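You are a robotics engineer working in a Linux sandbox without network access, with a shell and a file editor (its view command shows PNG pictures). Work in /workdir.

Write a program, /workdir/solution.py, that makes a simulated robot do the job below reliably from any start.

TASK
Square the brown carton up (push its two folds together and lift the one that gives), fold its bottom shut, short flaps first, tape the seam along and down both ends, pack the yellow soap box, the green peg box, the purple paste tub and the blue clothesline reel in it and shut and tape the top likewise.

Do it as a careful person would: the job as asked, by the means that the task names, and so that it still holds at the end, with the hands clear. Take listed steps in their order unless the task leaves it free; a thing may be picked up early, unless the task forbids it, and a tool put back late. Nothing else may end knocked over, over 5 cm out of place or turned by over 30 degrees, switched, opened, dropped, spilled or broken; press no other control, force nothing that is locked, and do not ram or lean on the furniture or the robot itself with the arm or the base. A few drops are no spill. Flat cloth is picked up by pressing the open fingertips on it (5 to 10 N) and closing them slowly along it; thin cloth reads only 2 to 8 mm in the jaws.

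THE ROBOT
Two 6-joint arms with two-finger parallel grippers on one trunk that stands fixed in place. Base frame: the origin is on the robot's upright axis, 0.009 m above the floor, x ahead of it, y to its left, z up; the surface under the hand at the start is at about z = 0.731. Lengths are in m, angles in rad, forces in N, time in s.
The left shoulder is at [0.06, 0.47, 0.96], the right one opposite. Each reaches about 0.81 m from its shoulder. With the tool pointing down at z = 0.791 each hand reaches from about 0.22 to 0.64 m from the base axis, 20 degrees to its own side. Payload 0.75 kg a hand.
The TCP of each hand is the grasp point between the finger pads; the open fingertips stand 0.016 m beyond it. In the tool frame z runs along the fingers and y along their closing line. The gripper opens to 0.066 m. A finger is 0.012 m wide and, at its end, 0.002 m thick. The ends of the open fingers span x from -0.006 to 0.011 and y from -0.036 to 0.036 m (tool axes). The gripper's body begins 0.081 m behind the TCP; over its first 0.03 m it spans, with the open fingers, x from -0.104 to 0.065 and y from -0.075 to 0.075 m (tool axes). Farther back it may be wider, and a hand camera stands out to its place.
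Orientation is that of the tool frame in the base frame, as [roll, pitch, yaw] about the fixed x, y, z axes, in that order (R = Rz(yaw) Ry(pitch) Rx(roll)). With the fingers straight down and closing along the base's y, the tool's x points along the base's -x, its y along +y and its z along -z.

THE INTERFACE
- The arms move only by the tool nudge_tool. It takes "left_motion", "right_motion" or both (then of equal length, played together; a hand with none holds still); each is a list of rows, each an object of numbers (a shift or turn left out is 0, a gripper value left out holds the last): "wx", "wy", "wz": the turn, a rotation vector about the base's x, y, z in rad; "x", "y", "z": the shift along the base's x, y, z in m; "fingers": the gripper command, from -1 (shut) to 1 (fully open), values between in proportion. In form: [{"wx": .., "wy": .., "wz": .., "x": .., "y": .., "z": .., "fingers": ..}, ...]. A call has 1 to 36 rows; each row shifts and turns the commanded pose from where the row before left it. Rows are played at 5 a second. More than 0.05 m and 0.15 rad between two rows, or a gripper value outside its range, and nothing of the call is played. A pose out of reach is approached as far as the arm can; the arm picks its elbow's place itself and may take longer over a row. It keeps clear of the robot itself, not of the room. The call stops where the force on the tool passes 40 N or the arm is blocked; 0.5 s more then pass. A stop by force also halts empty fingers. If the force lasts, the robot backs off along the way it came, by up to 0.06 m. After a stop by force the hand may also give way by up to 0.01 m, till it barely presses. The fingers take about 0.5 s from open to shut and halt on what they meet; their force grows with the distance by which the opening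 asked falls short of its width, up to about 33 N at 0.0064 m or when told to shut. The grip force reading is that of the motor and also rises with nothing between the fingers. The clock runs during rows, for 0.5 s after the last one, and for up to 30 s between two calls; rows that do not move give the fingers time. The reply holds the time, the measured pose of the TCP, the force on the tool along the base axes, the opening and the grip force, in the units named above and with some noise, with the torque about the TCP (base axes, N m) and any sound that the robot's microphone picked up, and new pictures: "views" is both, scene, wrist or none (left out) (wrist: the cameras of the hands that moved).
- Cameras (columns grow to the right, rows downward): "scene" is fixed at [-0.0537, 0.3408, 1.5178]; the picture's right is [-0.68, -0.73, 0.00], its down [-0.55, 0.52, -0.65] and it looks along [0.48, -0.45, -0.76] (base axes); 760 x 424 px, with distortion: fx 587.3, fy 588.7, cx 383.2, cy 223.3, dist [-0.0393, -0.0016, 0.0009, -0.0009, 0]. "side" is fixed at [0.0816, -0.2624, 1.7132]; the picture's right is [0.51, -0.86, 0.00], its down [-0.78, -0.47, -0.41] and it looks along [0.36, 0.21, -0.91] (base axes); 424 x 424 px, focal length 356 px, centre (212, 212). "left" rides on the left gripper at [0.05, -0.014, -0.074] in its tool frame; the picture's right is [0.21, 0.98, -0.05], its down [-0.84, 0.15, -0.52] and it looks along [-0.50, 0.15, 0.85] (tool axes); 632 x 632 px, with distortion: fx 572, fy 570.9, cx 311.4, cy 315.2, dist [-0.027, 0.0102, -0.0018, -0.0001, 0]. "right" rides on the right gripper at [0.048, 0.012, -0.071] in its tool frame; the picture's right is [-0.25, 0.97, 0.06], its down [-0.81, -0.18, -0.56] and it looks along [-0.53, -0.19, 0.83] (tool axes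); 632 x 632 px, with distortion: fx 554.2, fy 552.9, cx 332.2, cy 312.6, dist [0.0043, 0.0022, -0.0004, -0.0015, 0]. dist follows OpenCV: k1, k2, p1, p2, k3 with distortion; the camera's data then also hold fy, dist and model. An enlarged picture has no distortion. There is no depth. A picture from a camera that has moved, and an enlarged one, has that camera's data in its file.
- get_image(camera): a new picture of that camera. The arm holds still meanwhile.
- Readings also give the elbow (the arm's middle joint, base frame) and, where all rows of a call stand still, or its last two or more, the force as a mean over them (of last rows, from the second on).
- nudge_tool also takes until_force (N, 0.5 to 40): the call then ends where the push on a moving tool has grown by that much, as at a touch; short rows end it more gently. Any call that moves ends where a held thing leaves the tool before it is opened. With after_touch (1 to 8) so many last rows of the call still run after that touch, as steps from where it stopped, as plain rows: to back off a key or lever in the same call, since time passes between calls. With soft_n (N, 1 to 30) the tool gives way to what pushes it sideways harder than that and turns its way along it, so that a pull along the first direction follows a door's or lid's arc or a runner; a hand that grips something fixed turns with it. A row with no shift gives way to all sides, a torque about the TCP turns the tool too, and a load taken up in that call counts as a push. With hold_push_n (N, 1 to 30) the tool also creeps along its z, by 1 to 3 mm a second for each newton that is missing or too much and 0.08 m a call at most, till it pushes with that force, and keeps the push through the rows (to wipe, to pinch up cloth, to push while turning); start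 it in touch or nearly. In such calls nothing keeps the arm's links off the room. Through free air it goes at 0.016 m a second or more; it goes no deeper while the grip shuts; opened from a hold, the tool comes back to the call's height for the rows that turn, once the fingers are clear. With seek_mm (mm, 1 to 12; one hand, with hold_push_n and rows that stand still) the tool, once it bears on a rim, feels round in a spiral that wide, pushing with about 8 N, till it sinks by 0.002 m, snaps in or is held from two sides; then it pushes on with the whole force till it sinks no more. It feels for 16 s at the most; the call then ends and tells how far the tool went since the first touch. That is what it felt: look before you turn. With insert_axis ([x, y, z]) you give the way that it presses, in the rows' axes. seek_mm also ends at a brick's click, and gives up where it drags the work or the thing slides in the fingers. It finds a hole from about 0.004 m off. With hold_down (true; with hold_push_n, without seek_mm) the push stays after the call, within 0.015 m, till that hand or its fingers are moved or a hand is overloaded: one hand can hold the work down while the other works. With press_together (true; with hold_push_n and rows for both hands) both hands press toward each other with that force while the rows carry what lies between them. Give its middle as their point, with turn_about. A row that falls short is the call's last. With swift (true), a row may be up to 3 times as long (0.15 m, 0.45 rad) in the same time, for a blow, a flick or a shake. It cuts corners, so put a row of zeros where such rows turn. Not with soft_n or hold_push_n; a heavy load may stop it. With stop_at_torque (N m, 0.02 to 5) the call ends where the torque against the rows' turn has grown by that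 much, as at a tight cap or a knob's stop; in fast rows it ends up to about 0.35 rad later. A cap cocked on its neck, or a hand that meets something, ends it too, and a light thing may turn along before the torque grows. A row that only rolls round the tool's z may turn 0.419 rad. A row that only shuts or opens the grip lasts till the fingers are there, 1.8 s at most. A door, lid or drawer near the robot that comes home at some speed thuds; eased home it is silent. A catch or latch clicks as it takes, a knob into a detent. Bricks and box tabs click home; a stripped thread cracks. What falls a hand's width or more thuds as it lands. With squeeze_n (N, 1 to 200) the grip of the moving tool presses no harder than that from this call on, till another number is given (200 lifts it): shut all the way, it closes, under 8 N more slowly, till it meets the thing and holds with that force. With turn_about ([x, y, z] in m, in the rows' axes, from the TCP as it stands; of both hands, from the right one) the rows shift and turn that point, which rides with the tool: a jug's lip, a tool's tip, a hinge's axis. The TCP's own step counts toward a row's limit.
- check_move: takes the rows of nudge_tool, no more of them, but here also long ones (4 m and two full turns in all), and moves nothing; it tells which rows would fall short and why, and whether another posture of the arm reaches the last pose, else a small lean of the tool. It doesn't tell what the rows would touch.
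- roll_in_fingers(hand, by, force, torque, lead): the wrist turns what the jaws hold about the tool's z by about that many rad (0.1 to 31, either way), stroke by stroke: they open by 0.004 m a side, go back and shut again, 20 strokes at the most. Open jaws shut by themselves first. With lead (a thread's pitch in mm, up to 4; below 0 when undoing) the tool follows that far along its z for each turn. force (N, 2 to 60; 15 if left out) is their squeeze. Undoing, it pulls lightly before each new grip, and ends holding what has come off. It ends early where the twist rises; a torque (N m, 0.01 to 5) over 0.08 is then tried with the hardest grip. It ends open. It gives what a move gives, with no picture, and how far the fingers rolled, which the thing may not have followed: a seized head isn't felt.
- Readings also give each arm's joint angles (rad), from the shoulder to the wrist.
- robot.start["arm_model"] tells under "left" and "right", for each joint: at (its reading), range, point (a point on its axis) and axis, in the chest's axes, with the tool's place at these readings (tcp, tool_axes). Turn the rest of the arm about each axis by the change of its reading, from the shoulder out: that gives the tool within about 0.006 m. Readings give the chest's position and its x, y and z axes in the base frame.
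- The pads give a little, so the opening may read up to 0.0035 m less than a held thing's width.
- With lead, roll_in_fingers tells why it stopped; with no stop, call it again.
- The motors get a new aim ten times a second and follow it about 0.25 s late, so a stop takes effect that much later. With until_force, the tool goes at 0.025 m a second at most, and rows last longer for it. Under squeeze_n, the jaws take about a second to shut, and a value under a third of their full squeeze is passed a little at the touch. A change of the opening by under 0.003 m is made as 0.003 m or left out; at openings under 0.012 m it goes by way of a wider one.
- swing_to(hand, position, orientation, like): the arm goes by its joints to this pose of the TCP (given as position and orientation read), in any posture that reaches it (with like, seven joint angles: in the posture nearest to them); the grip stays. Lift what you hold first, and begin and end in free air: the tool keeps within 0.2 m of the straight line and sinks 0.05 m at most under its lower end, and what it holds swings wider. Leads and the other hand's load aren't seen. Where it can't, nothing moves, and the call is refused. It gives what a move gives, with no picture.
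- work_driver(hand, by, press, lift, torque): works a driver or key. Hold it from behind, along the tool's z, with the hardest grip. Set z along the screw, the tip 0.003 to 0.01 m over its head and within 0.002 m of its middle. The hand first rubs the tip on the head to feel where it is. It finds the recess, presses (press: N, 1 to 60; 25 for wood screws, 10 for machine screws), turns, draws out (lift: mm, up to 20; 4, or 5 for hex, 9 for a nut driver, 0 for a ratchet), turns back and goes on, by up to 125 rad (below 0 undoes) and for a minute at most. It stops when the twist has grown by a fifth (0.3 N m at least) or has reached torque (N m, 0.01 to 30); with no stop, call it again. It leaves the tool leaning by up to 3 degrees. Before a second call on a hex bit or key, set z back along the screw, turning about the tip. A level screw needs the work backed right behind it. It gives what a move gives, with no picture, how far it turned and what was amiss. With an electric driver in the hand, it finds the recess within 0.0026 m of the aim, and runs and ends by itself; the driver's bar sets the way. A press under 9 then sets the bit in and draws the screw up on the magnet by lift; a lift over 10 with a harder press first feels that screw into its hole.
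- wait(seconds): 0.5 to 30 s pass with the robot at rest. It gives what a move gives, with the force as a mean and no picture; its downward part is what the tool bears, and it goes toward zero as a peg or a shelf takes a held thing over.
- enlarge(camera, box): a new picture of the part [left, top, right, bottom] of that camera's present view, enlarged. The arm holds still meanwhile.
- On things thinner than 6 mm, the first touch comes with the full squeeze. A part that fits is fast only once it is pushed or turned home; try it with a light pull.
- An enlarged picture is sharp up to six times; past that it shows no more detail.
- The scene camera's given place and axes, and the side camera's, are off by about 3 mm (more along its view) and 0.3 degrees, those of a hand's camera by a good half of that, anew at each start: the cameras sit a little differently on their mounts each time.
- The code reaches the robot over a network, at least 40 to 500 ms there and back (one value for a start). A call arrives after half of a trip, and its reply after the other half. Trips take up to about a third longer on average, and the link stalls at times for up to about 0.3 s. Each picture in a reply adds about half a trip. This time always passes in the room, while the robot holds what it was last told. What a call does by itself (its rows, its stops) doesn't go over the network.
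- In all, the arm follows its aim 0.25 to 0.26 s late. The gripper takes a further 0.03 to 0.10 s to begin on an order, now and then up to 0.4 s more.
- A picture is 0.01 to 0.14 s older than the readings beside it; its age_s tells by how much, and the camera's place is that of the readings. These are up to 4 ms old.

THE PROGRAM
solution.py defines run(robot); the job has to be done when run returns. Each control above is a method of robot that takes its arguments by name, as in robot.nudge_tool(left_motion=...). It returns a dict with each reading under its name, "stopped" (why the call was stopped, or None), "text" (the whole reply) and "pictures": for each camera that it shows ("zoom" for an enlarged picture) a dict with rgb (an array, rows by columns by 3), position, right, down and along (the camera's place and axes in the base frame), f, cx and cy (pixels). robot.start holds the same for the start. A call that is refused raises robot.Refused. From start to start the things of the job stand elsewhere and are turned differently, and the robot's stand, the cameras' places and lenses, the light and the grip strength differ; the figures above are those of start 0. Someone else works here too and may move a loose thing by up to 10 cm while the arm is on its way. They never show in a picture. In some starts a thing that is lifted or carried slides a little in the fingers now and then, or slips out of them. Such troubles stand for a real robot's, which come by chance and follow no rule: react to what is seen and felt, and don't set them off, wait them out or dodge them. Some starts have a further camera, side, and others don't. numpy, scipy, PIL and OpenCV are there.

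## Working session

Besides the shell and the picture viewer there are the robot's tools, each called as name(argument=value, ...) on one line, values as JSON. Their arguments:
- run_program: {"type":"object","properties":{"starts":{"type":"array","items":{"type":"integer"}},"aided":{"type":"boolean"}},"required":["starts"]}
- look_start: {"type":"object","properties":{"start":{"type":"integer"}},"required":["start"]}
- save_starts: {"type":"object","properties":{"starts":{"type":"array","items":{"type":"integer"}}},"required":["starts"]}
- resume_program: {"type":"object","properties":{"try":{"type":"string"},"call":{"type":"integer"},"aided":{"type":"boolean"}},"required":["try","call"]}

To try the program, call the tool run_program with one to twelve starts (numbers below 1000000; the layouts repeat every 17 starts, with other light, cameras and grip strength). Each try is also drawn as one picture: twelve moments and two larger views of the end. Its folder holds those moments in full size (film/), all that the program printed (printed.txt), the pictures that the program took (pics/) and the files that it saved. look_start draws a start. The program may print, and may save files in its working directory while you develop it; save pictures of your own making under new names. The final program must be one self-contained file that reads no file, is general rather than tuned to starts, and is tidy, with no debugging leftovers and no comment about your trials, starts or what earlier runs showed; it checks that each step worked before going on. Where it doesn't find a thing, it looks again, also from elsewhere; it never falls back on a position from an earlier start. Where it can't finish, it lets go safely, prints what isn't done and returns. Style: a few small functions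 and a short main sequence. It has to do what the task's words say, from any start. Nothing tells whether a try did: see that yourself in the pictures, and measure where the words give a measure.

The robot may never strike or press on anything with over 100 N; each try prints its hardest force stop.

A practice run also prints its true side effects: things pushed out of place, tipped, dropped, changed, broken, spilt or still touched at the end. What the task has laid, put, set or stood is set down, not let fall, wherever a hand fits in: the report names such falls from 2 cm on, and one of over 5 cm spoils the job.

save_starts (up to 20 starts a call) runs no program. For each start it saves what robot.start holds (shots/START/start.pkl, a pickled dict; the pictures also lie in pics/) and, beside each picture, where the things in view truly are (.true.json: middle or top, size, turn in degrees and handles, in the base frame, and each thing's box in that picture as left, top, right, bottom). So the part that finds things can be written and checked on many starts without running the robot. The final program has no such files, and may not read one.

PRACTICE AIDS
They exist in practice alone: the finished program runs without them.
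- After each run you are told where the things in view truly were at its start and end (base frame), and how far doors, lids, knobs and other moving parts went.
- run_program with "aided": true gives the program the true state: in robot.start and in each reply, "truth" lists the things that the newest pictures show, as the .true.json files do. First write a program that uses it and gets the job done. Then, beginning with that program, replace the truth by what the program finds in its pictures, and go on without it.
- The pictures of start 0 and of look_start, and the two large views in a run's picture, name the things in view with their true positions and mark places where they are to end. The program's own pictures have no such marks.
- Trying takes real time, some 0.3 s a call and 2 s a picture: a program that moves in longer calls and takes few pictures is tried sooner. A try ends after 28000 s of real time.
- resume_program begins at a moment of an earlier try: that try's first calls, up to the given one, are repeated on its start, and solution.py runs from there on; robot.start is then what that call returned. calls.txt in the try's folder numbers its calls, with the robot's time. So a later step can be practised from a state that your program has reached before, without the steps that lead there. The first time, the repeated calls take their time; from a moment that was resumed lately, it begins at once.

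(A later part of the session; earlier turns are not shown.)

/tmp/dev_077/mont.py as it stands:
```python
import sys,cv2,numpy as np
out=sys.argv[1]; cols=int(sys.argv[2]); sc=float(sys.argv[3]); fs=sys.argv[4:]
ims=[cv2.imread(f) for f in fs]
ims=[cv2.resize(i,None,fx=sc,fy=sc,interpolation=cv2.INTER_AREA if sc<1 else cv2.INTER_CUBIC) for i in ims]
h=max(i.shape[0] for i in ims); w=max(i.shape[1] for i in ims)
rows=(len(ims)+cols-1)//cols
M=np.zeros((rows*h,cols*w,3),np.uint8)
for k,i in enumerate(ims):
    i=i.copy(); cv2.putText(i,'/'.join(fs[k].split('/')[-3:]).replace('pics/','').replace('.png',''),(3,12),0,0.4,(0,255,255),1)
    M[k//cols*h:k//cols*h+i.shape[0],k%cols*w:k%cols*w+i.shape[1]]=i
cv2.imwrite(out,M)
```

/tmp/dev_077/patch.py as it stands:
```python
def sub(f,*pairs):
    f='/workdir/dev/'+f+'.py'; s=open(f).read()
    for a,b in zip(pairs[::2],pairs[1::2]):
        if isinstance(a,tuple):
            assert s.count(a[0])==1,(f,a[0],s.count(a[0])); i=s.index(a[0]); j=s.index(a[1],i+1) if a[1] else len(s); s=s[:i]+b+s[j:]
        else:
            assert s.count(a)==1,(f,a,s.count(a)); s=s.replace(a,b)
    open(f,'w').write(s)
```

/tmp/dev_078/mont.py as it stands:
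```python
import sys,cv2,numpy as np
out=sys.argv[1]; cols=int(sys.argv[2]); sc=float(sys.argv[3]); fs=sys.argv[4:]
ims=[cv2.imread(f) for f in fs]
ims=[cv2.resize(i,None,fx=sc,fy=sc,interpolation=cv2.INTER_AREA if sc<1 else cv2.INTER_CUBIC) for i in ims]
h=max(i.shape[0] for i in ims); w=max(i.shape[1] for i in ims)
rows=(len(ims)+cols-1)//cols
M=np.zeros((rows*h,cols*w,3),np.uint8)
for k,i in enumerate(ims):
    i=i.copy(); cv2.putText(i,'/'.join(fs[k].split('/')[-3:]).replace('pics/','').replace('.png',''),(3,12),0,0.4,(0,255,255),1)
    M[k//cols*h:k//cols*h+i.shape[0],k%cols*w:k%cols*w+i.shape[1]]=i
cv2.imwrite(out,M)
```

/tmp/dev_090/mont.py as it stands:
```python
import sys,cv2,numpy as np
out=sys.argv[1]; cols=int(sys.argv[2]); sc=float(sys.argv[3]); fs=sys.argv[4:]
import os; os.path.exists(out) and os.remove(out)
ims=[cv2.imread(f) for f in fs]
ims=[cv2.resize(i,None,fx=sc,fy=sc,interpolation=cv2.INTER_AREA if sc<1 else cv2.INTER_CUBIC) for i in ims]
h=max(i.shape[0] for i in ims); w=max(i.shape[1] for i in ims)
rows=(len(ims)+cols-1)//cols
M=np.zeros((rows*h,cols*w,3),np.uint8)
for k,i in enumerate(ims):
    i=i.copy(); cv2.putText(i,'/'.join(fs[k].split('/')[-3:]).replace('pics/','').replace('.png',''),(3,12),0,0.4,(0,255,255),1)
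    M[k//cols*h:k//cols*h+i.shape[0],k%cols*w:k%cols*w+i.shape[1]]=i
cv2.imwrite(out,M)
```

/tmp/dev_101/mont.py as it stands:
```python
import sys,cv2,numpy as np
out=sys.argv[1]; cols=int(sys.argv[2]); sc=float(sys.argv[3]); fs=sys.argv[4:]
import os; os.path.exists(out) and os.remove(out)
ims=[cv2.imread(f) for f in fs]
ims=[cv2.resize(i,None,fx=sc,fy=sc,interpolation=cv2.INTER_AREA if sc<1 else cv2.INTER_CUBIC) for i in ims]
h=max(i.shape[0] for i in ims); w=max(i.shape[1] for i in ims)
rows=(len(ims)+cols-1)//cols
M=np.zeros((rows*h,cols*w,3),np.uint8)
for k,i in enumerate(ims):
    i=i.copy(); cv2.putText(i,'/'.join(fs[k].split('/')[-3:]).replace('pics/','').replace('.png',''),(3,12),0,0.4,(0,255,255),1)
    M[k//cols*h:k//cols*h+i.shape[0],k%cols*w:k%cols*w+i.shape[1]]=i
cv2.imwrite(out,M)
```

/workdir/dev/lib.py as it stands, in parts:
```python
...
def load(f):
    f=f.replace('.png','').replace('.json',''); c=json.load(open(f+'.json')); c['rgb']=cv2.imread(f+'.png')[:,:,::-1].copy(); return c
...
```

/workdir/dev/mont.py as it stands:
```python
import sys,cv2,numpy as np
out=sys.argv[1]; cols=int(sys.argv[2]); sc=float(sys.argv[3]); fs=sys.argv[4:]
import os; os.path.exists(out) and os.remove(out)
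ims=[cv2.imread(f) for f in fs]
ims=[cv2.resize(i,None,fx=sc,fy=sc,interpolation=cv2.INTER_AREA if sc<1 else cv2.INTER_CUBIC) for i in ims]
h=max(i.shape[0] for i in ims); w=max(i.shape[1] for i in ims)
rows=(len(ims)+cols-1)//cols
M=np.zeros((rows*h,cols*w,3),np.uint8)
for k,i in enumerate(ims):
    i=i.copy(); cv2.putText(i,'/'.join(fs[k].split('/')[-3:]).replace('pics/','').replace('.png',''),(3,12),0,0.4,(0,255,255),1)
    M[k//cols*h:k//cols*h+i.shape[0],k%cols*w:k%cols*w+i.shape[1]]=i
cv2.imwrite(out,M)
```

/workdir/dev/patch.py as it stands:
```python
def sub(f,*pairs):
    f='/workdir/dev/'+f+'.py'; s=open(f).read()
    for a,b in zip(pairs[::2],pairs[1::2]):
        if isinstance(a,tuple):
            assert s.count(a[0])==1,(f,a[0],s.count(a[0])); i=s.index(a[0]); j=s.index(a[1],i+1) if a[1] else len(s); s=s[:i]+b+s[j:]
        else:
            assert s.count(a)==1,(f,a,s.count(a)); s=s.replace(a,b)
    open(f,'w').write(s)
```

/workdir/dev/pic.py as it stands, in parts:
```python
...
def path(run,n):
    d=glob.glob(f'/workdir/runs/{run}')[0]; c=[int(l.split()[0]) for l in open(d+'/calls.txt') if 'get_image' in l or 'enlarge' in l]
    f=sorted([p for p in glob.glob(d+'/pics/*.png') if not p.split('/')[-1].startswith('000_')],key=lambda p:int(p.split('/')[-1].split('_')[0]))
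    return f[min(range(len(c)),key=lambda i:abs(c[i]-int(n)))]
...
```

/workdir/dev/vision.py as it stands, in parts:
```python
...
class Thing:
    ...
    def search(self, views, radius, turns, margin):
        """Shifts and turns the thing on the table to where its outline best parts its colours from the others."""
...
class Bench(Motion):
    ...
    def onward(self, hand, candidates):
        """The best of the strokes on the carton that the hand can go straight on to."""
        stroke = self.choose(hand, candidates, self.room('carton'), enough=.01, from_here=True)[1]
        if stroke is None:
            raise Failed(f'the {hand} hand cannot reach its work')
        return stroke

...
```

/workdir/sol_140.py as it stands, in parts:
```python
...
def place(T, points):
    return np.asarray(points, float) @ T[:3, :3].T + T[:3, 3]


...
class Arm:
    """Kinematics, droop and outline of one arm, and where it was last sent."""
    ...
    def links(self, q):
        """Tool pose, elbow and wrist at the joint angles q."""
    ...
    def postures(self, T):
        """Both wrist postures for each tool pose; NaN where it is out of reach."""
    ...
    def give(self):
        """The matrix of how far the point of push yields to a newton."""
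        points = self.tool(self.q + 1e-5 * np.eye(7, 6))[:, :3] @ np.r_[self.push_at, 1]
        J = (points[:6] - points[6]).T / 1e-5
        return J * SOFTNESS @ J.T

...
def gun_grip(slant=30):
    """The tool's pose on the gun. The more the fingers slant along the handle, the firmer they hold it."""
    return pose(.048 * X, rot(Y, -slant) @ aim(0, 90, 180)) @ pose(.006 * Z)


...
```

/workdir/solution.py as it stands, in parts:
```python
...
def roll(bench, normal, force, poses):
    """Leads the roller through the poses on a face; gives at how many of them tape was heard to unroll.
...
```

```bash
cd /workdir; grep -n "outcomes" dev/*.py | grep -v "_1[0-9][0-9]\|^dev/t[0-9]" | head; python3 - <<'E'
import json,sys
import numpy as np
sys.path.insert(0,'.')
import sol_140 as S
np.set_printoptions(precision=3,suppress=True)
def toolpose(f):
    d=json.load(open(f))
    C=np.eye(4);C[:3,:3]=np.array([d['right'],d['down'],d['along']]).T;C[:3,3]=d['position']
    M=np.eye(4);R=np.array([[-0.25,0.97,0.06],[-0.81,-0.18,-0.56],[-0.53,-0.19,0.83]]).T
    u,_,v=np.linalg.svd(R);M[:3,:3]=u@v;M[:3,3]=[0.048,0.012,-0.071]
    return C@np.linalg.inv(M)
a=S.Arm('right')
a.push_at=S.place(np.linalg.inv(S.gun_grip(34)),S.ROLLER)
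import glob
for f in sorted(glob.glob('runs/140_start148/pics/*_right.json'),key=lambda f:int(f.split('/')[-1].split('_')[0])):
    T=toolpose(f)
    r=S.place(T,a.push_at)
    if abs(T[2,2])<.7 and T[0,2]>.6 and T[2,3]>.95 and r[2]<T[2,3]-.1:
        q=a.postures(T)[0]; a.q=q
        print(f.split('/')[-1],T[:3,3],r,q,a.give()[2,2]*1e3, a.links(q)[2])
E
```

```text
dev/job2.py:31:    """Sees which of the outcomes that a step may have has come about."""
dev/job2.py:42:    _, carton.T, carton.form = max(map(fitted, bench.outcomes), key=lambda seen: seen[0])
dev/job2.py:136:    bench.outcomes = [(K, form[0], *flaps, form[5]) for flaps in stages]
dev/job2.py:612:    bench.outcomes = [(T, *carton.form) for T in (carton.T, site)]
dev/job2.py:713:    carton, untouched = bench.things['carton'], not bench.outcomes
dev/job2.py:714:    bench.outcomes = [(carton.T, *carton.form)]
dev/job3.py:223:    if bench.outcomes:
dev/job3.py:232:    bench.outcomes = []
dev/job3.py:235:            if bench.outcomes:
dev/vision.py:332:        self.outcomes = []  # how the carton may stand if the present step goes wrong
372_right.json [ 0.403 -0.465  1.137] [ 0.381 -0.383  0.972] [-0.388 -0.51   2.131  0.966  0.955 -0.892] 1.8861163305205744 [ 0.25  -0.548  1.236]
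389_right.json [ 0.386 -0.391  1.147] [ 0.379 -0.322  0.975] [ 0.038 -0.658  2.214  0.622  0.612 -0.496] 2.4705206631728633 [ 0.224 -0.464  1.238]
406_right.json [ 0.356 -0.275  1.129] [ 0.355 -0.232  0.948] [ 0.795 -0.57   2.212 -0.734  0.598  0.919] 2.5944725975167406 [ 0.191 -0.336  1.223]
417_right.json [ 0.324 -0.15   1.143] [ 0.327 -0.108  0.962] [ 1.202 -0.28   1.956 -1.04   0.867  1.328] 2.6762447497764406 [ 0.158 -0.215  1.233]
442_right.json [ 0.299 -0.059  1.177] [ 0.323 -0.069  0.993] [ 1.401  0.048  1.503 -1.088  1.214  1.058] 2.4419333266516947 [ 0.123 -0.101  1.263]
927_right.json [ 0.421 -0.472  1.06 ] [ 0.394 -0.393  0.894] [-0.397 -0.37   2.281  1.155  0.853 -1.237] 1.7613874330529913 [ 0.272 -0.559  1.161]
943_right.json [ 0.396 -0.4    1.062] [ 0.379 -0.333  0.89 ] [-0.048 -0.551  2.411  1.03   0.525 -1.007] 2.0282118581198656 [ 0.241 -0.479  1.161]
964_right.json [ 0.365 -0.283  1.042] [ 0.357 -0.237  0.863] [ 0.682 -0.499  2.446 -0.996  0.286  1.201] 2.3545041932606927 [ 0.206 -0.351  1.142]
1045_right.json [ 0.422 -0.473  1.06 ] [ 0.394 -0.393  0.895] [-0.399 -0.366  2.277  1.155  0.855 -1.234] 1.7643871293110271 [ 0.273 -0.56   1.161]
1061_right.json [ 0.397 -0.401  1.065] [ 0.383 -0.334  0.892] [-0.05  -0.553  2.414  1.058  0.517 -1.036] 2.0624230759439204 [ 0.241 -0.479  1.161]
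1080_right.json [ 0.365 -0.284  1.045] [ 0.356 -0.239  0.865] [ 0.687 -0.504  2.44  -0.969  0.303  1.171] 2.348685360301239 [ 0.205 -0.351  1.144]
1133_right.json [ 0.42  -0.471  1.062] [ 0.393 -0.391  0.896] [-0.398 -0.375  2.283  1.16   0.857 -1.235] 1.7718379721631163 [ 0.271 -0.559  1.162]
1149_right.json [ 0.397 -0.4    1.063] [ 0.381 -0.333  0.891] [-0.049 -0.548  2.409  1.039  0.524 -1.012] 2.041725582721459 [ 0.242 -0.479  1.161]
1169_right.json [ 0.365 -0.284  1.043] [ 0.354 -0.24   0.863] [ 0.692 -0.499  2.435 -0.951  0.317  1.159] 2.3238135806960543 [ 0.206 -0.349  1.145]
1210_right.json [ 0.42  -0.473  1.061] [ 0.394 -0.392  0.896] [-0.404 -0.372  2.283  1.167  0.86  -1.243] 1.7728728870914725 [ 0.271 -0.56   1.161]
1228_right.json [ 0.397 -0.401  1.063] [ 0.38  -0.334  0.89 ] [-0.056 -0.547  2.408  1.041  0.531 -1.021] 2.0273318414828188 [ 0.242 -0.48   1.161]
1249_right.json [ 0.364 -0.286  1.041] [ 0.353 -0.244  0.861] [ 0.691 -0.502  2.44  -0.943  0.325  1.143] 2.2828806080452626 [ 0.205 -0.35   1.144]
1268_right.json [ 0.328 -0.162  1.066] [ 0.321 -0.119  0.886] [ 1.131 -0.279  2.197 -1.192  0.642  1.546] 2.4884663402023586 [ 0.169 -0.238  1.162]
1291_right.json [ 0.299 -0.068  1.103] [ 0.303 -0.075  0.917] [ 1.366  0.032  1.712 -1.044  1.078  1.21 ] 2.2569653931342564 [ 0.134 -0.113  1.206]
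1420_right.json [ 0.42  -0.471  1.062] [ 0.393 -0.392  0.896] [-0.395 -0.377  2.281  1.152  0.853 -1.226] 1.7687748650391475 [ 0.271 -0.558  1.163]
1437_right.json [ 0.396 -0.402  1.065] [ 0.382 -0.335  0.892] [-0.051 -0.559  2.417  1.045  0.514 -1.021] 2.0604144198060386 [ 0.239 -0.479  1.161]
1457_right.json [ 0.363 -0.283  1.041] [ 0.355 -0.24   0.861] [ 0.697 -0.5    2.449 -1.019  0.309  1.221] 2.3026761929874757 [ 0.204 -0.35   1.141]
1509_right.json [ 0.42  -0.471  1.061] [ 0.394 -0.391  0.895] [-0.393 -0.377  2.286  1.16   0.849 -1.238] 1.7716931056994827 [ 0.271 -0.557  1.161]
1525_right.json [ 0.396 -0.399  1.06 ] [ 0.381 -0.332  0.888] [-0.038 -0.553  2.424  1.055  0.501 -1.023] 2.0546455401364585 [ 0.24  -0.477  1.158]
1544_right.json [ 0.365 -0.283  1.042] [ 0.357 -0.241  0.861] [ 0.703 -0.494  2.442 -1.03   0.325  1.236] 2.290077328127552 [ 0.204 -0.348  1.142]
1585_right.json [ 0.421 -0.473  1.06 ] [ 0.395 -0.394  0.894] [-0.399 -0.37   2.285  1.166  0.849 -1.248] 1.7724511500704905 [ 0.272 -0.559  1.16 ]
1602_right.json [ 0.398 -0.401  1.063] [ 0.383 -0.334  0.89 ] [-0.045 -0.547  2.414  1.053  0.51  -1.03 ] 2.055640974401004 [ 0.242 -0.478  1.16 ]
1621_right.json [ 0.365 -0.284  1.043] [ 0.357 -0.24   0.863] [ 0.701 -0.495  2.437 -1.012  0.327  1.22 ] 2.3074668348236202 [ 0.205 -0.348  1.143]
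```

```bash
cd /workdir; P=runs/140_start148/pics; ls $P | grep png | awk -F_ '$1>=760 && $1<=830' | sort -n | tr '\n' ' '; Z=$(ls $P | grep 'zoom.png' | awk -F_ '$1>=770 && $1<=830' | sort -n | head -2 | sed "s|^|$P/|"); python3 dev/mont.py /tmp/m1.png 3 1.0 $Z $P/879_zoom.png $P/388_left.png $P/942_left.png $P/963_left.png
```

```text
766_zoom.png 767_zoom.png 768_left.png 769_right.png 770_scene.png 771_side.png 772_left.png 773_right.png 774_zoom.png 775_zoom.png 776_left.png 777_right.png 778_zoom.png 779_zoom.png 780_left.png 781_right.png 805_zoom.png 806_zoom.png 807_left.png 808_right.png 
```

View /tmp/m1.png

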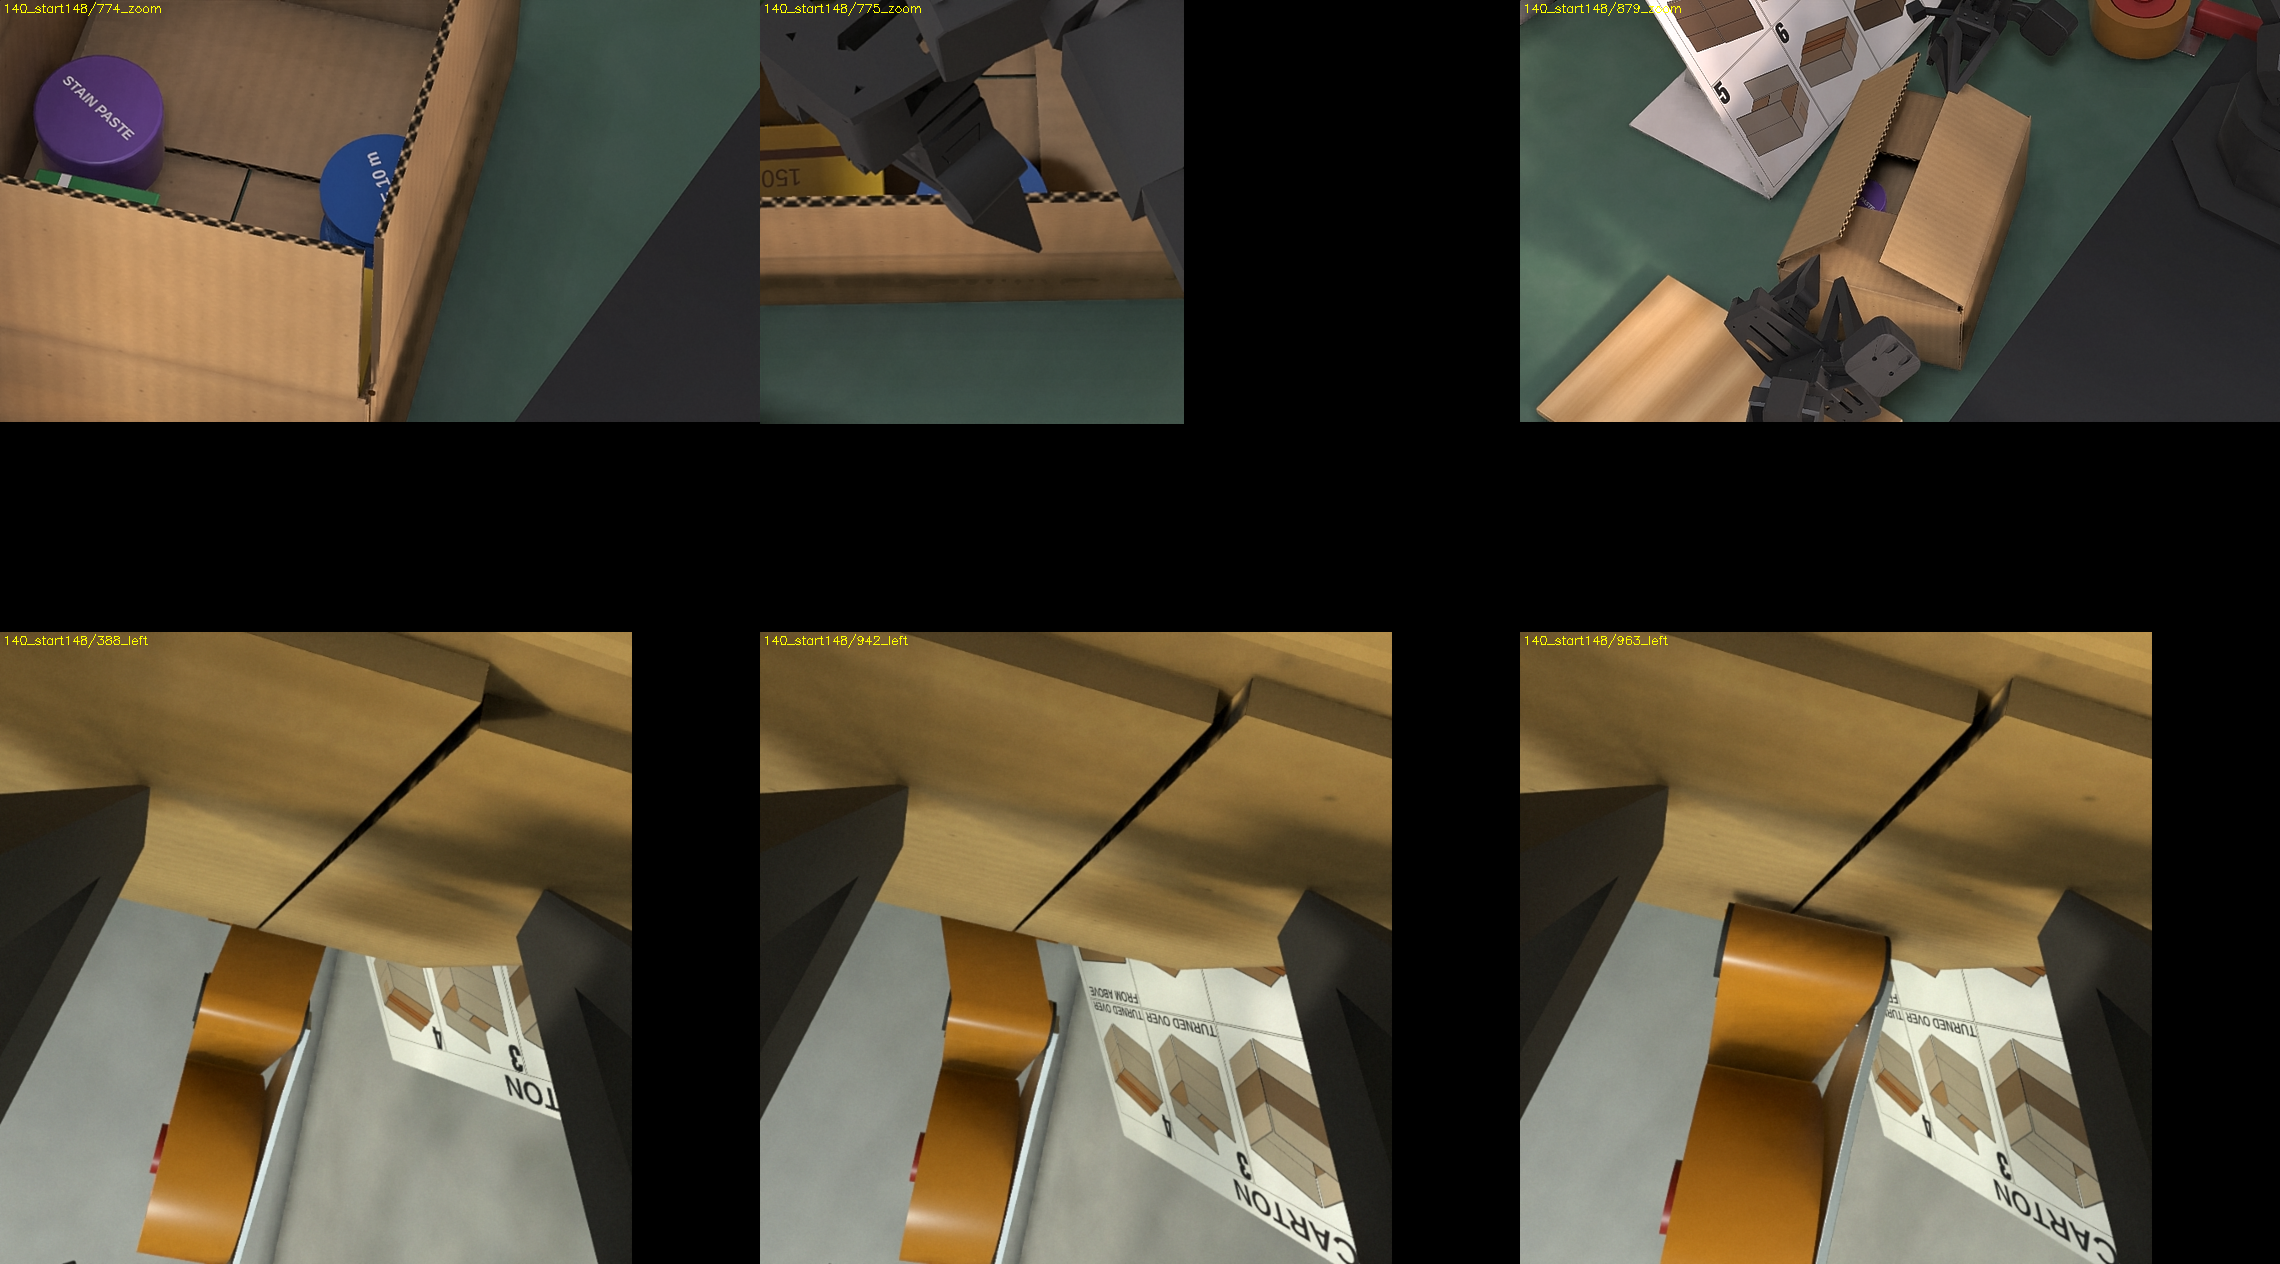

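```bash
cd /workdir; python3 - <<'E'
import json,os,glob,re
import numpy as np
for line in open('/tmp/t70.txt'):
    n=line.split()[0]
    p=np.array(re.search(r'\[(.*?)\]',line).group(1).split(),float)
    fs=glob.glob(f'shots/{n}/pics/*scene*.true.json')
    if not fs: continue
    d=json.load(open(fs[0]))
    items=d if isinstance(d,list) else d.get('things',d)
    if isinstance(items,dict): items=[dict(v,name=k) for k,v in items.items()]
    c=[t for t in items if 'carton' in json.dumps(t)][0]
    m=c.get('middle') or c.get('top')
    print(n,line.split()[1],(np.array(m)[:2]-p[:2]).round(3),line.split(']')[1].split()[0],c.get('turn',c.get('turn_deg')),end=' | ')
from PIL import Image
out=[]
for r in (152,153):
    P=f'runs/140_start{r}/pics'
    fs=sorted([f for f in os.listdir(P) if f.endswith('zoom.png')],key=lambda f:int(f.split('_')[0]))
    sel=[f for f in fs if Image.open(P+'/'+f).size[0]>500]
    k=42 if r==152 else 28
    out+=[P+'/'+sel[int(i)] for i in np.linspace(len(sel)*.12,len(sel)-1,k)]
os.system('python3 dev/mont.py /tmp/m1.png 7 0.4 '+' '.join(out))
E
```

```text
Traceback (most recent call last):
  File "<stdin>", line 13, in <module>
IndexError: too many indices for array: array is 0-dimensional, but 1 were indexed
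```

View /tmp/m1.png

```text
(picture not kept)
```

```bash
cd /workdir; head -c 700 shots/0/pics/*scene*.true.json; echo; python3 - <<'E'
import json,os,glob,re
import numpy as np
from PIL import Image
out=[]
for r in (152,153):
    P=f'runs/140_start{r}/pics'
    fs=sorted([f for f in os.listdir(P) if f.endswith('zoom.png')],key=lambda f:int(f.split('_')[0]))
    sel=[f for f in fs if Image.open(P+'/'+f).size[0]>500]
    k=42 if r==152 else 21
    out+=[P+'/'+sel[int(i)] for i in np.linspace(len(sel)*.12,len(sel)-1,k)]
os.system('python3 dev/mont.py /tmp/m1.png 7 0.4 '+' '.join(out))
E
```

```text
{"time_s": 0.0, "things": [{"name": "brown carton", "centre": [0.299, -0.134, 0.732], "size": [0.24, 0.101, 0.004], "yaw": -88.0, "tilt": 0, "foot_top_z": [0.731, 0.734], "box": [374, 262, 494, 329]}, {"name": "yellow soap box", "centre": [0.591, 0.132, 0.758], "size": [0.085, 0.047, 0.032], "yaw": -82.0, "tilt": 0, "foot_top_z": [0.742, 0.774], "box": [180, 215, 242, 271]}, {"name": "brown carton inside", "top": [0.255, -0.135, 0.819], "size": [0.228, 0.158], "yaw": -88.0}, {"name": "green peg box", "centre": [0.493, 0.149, 0.76], "size": [0.095, 0.049, 0.036], "yaw": -43.0, "tilt": 0, "foot_top_z": [0.742, 0.778], "box": [212, 251, 258, 314]}, {"name": "purple paste tub", "centre": [0.4, 0
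```

View /tmp/m1.png

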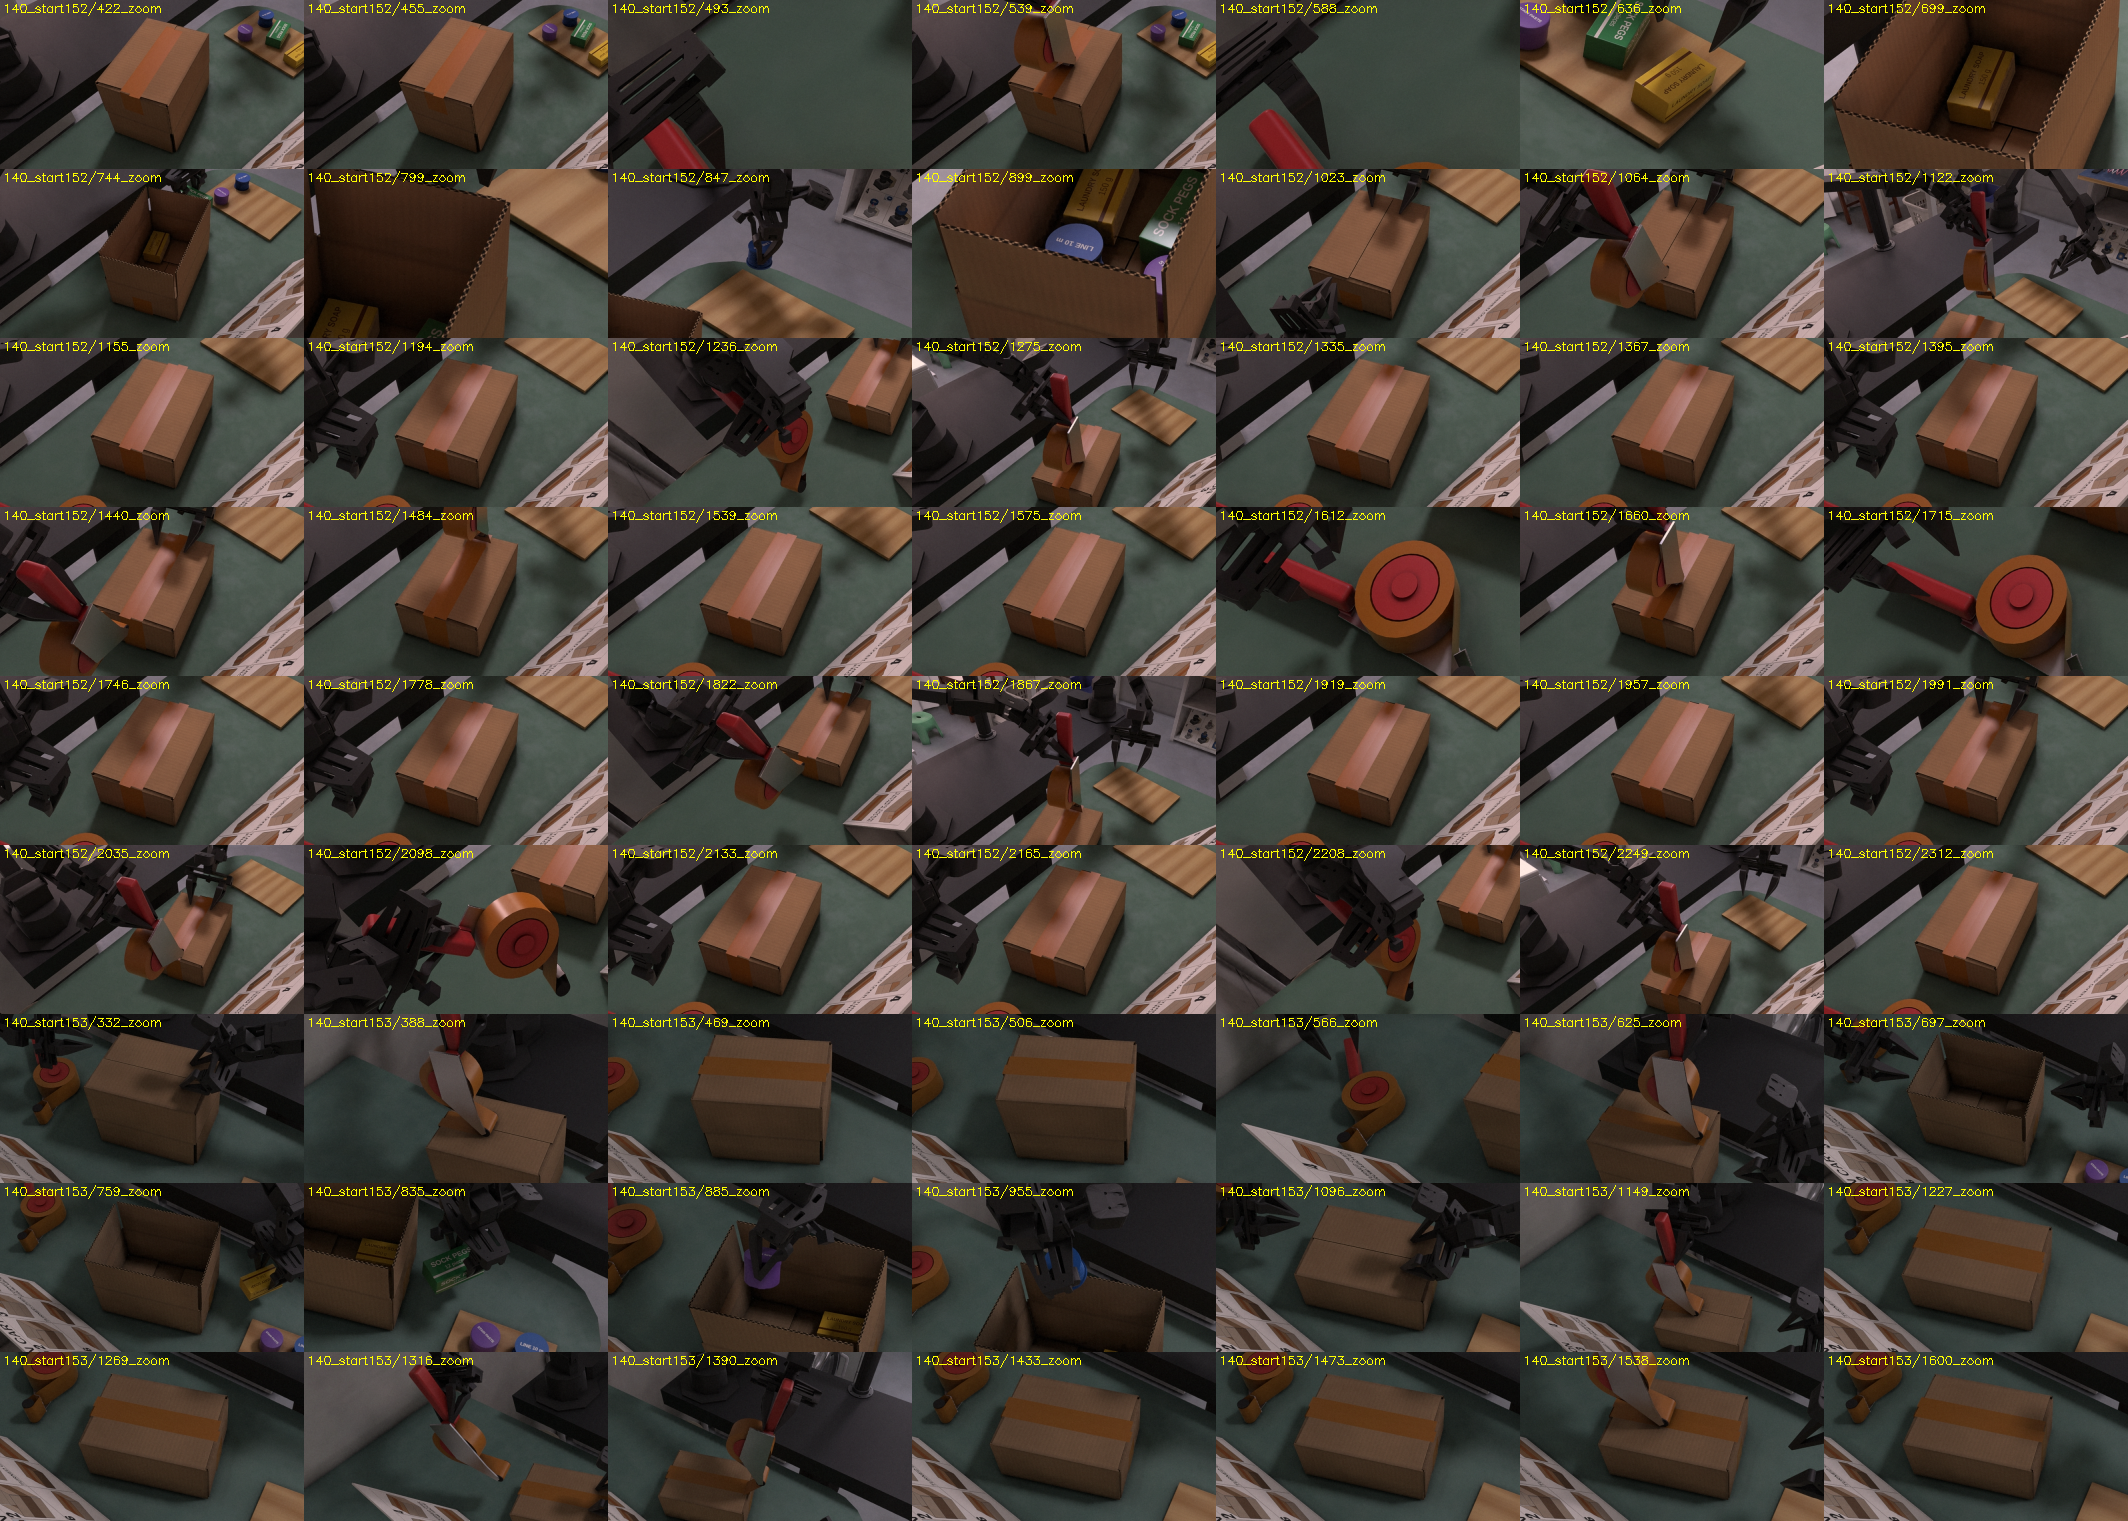

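```bash
cd /workdir; python3 - <<'E'
import json,os,glob,re
import numpy as np
for line in open('/tmp/t70.txt'):
    n=line.split()[0]
    p=np.array(re.search(r'\[(.*?)\]',line).group(1).split(),float)
    fs=glob.glob(f'shots/{n}/pics/*scene*.true.json')
    if not fs: continue
    c=[t for t in json.load(open(fs[0]))['things'] if t['name']=='brown carton']
    if not c: print(n,'none');continue
    c=c[0]
    print(n,((np.array(c['centre'])[:2]-p[:2])*1e3).round().astype(int),round((c['yaw']+90-float(line.split(']')[1].split()[0])+90)%180-90),end=' | ')
out=[]
for r,a,b in ((152,1150,1182),(153,1222,1256)):
    P=f'runs/140_start{r}/pics'
    fs=sorted([f for f in os.listdir(P) if f.endswith('.png') and a<=int(f.split('_')[0])<=b],key=lambda f:int(f.split('_')[0]))
    out+=[P+'/'+f for f in fs if 'left' in f or 'right' in f][:16]
os.system('python3 dev/mont.py /tmp/m1.png 8 0.42 '+' '.join(out))
E
```

```text
151 [-2 -5] 0 | 0 [16 -2] 4 | 1 [-3  6] 0 | 10 [-5  7] -2 | 11 [  1 -12] 0 | 12 [6 8] -5 | 13 [-1  9] -2 | 14 [ 4 14] -2 | 15 [ 0 -4] 0 | 16 [-13   7] -4 | 17 [ 6 -1] 4 | 18 [-14   0] -3 | 19 [-10  -1] -1 | 2 [-17  -4] -1 | 20 [0 7] 0 | 21 [-8 -2] 3 | 22 [-11  16] 0 | 23 [3 3] 0 | 24 [10 -8] 6 | 25 [ 0 -1] 0 | 26 [ 3 -1] 0 | 27 [1 7] 0 | 28 [ -3 -14] 0 | 29 [ 5 17] -5 | 3 [1 3] 1 | 30 [-6 -1] -2 | 31 [1 1] 0 | 32 [ 0 -3] 0 | 33 [-5 11] -3 | 4 [-6 -2] 3 | 40 [ -4 -12] -1 | 41 [ 9 -7] 4 | 5 [-10   1] 0 | 57 [0 2] 0 | 6 [ 0 -4] -1 | 7 [3 0] 7 | 8 [-3 22] 1 | 9 [-13   3] -6 | 
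```

View /tmp/m1.png

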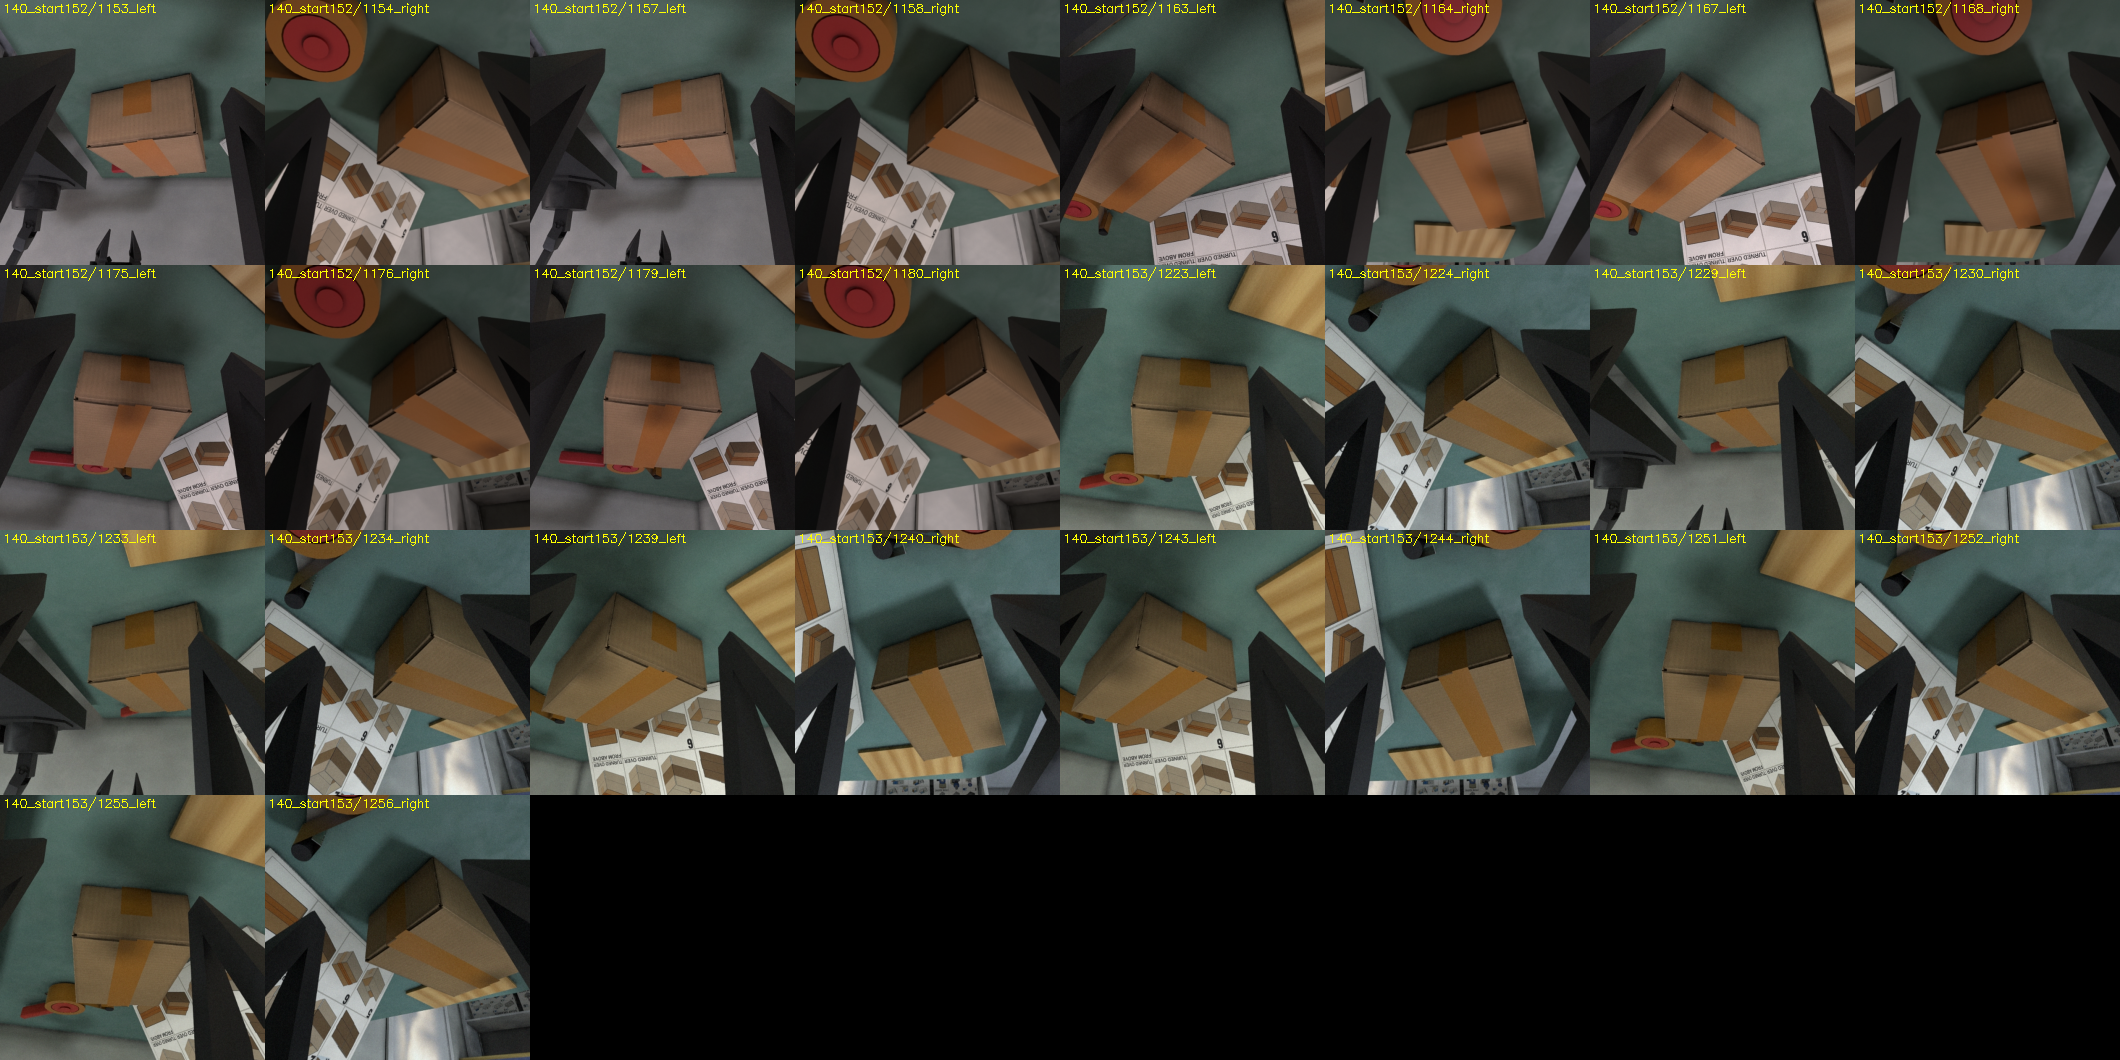

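```bash
cd /workdir/dev; cp job3.py job3_140.py; cp vision.py vision_140.py; cat > p.py <<'E'
from patch import sub
sub('job2',
'''# ---------------------------------------------------------------- taping

''','''# ---------------------------------------------------------------- taping

# The push is known only as well as the joints' friction allows, so no pass over a seam repeats the one before:
# each is firmer than the first by so many newtons and meets the left end so much higher.
PASSES = (0, 0), (2.5, .005), (5, .002), (1, .008)


''',
'def left_end_strokes(K, held):','def left_end_strokes(K, held, higher=0):',
'first = np.interp(e, (21, 35), (-.015, -.01))\n','first = np.interp(e, (21, 35), (-.015, -.01)) + higher\n',
'def tape_seam(bench):','def tape_seam(bench, force):',
'roll(bench, -Z, 8, top[1:5])','roll(bench, -Z, force, top[1:5])',
'roll(bench, -Z, 8, bench.onward','roll(bench, -Z, force, bench.onward',
'def tape_left_end(bench):','def tape_left_end(bench, force, higher):',
"end = bench.onward('right', left_end_strokes(K, held))","end = bench.onward('right', left_end_strokes(K, held, higher))",
'roll(bench, -K[:3, 1], 4.5, end[3:6])','roll(bench, -K[:3, 1], force, end[3:6])',
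'''        tape_seam(bench)
        tape_left_end(bench)
''','''        firmer, higher = PASSES[bench.passes % len(PASSES)]
        bench.passes += 1
        tape_seam(bench, 8 + firmer)
        tape_left_end(bench, 4.5 + firmer / 3, higher)
''')
sub('job3','    bench.outcomes = []\n    for _ in range(tries)','    bench.outcomes, bench.passes = [], 0\n    for _ in range(tries)')
sub('vision','''        self.outcomes = []  # how the carton may stand if the present step goes wrong
''','''        self.outcomes = []  # how the carton may stand if the present step goes wrong
        self.passes = 0  # how often the present step has run the gun along the seam
''')
E
python3 p.py; cd ..; python3 dev/build.py; awk 'length>140 {print FILENAME": "FNR": "$0}' solution.py; grep -c "" solution.py; grep -n "print(\|open(\|# dev\|truth" solution.py; python3 -c "import solution"; python3 -m pyflakes solution.py 2>&1 | head; diff sol_140.py solution.py
```

```text
2245 lines
solution.py: 1669:         stroke = bench.go('right', [(cost, poses[:0:-1]) for cost, poses in gun_strokes(bench, G, hold_gun(bench), .014)], but=(), enough=-.003)
2245
2244:            print(f'Stopped because {trouble}. Not done:', '; '.join(words for words, _ in STEPS[i:]))
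python3.13: No module named pyflakes
845a846
>         self.passes = 0  # how often the present step has run the gun along the seam
1113a1115,1126
> def spot_carton(bench, views):
>     """Finds the flat carton roughly. The board is of like colour, so the best finds on several parts of the table are compared."""
>     def fitted(y):
>         carton.T = pose(SHELF_EDGE + (.17, y, -.088), rot(Y, -90))
>         bench.discover(carton, views, .25, range(-48, 49, 8))
>         return carton.support, carton.T
> 
>     carton = Thing('carton', carton_shape, pose(), (-88, 0, 0, 0, 0, 0))
>     _, carton.T = max(map(fitted, (-.2, -.3, -.4)), key=lambda seen: seen[0])
>     return carton
> 
> 
1117,1118c1130
<     carton = Thing('carton', carton_shape, pose(SHELF_EDGE + (.17, -.2, -.088), rot(Y, -90)), (-88, 0, 0, 0, 0, 0))
<     bench.discover(carton, first, .25, range(-48, 49, 8))
---
>     carton = spot_carton(bench, first)
1409a1422,1426
> # The push is known only as well as the joints' friction allows, so no pass over a seam repeats the one before:
> # each is firmer than the first by so many newtons and meets the left end so much higher.
> PASSES = (0, 0), (2.5, .005), (5, .002), (1, .008)
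> 
> 
1453c1470
< def left_end_strokes(K, held):
---
> def left_end_strokes(K, held, higher=0):
1455c1472
<         first = np.interp(e, (21, 35), (-.015, -.01))
---
>         first = np.interp(e, (21, 35), (-.015, -.01)) + higher
1715c1732
< def tape_seam(bench):
---
> def tape_seam(bench, force):
1720c1737
<     if roll(bench, -Z, 8, top[1:5]) < 2:
---
>     if roll(bench, -Z, force, top[1:5]) < 2:
1723c1740
<     roll(bench, -Z, 8, bench.onward('right', top_strokes(see_carton(bench), hold_gun(bench), 5)))
---
>     roll(bench, -Z, force, bench.onward('right', top_strokes(see_carton(bench), hold_gun(bench), 5)))
1727c1744
< def tape_left_end(bench):
---
> def tape_left_end(bench, force, higher):
1730c1747
<     end = bench.onward('right', left_end_strokes(K, held))
---
>     end = bench.onward('right', left_end_strokes(K, held, higher))
1737c1754
<     roll(bench, -K[:3, 1], 4.5, end[3:6])
---
>     roll(bench, -K[:3, 1], force, end[3:6])
1780,1781c1797,1800
<         tape_seam(bench)
<         tape_left_end(bench)
---
>         firmer, higher = PASSES[bench.passes % len(PASSES)]
>         bench.passes += 1
>         tape_seam(bench, 8 + firmer)
>         tape_left_end(bench, 4.5 + firmer / 3, higher)
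2206c2225
<     bench.outcomes = []
---
>     bench.outcomes, bench.passes = [], 0
```

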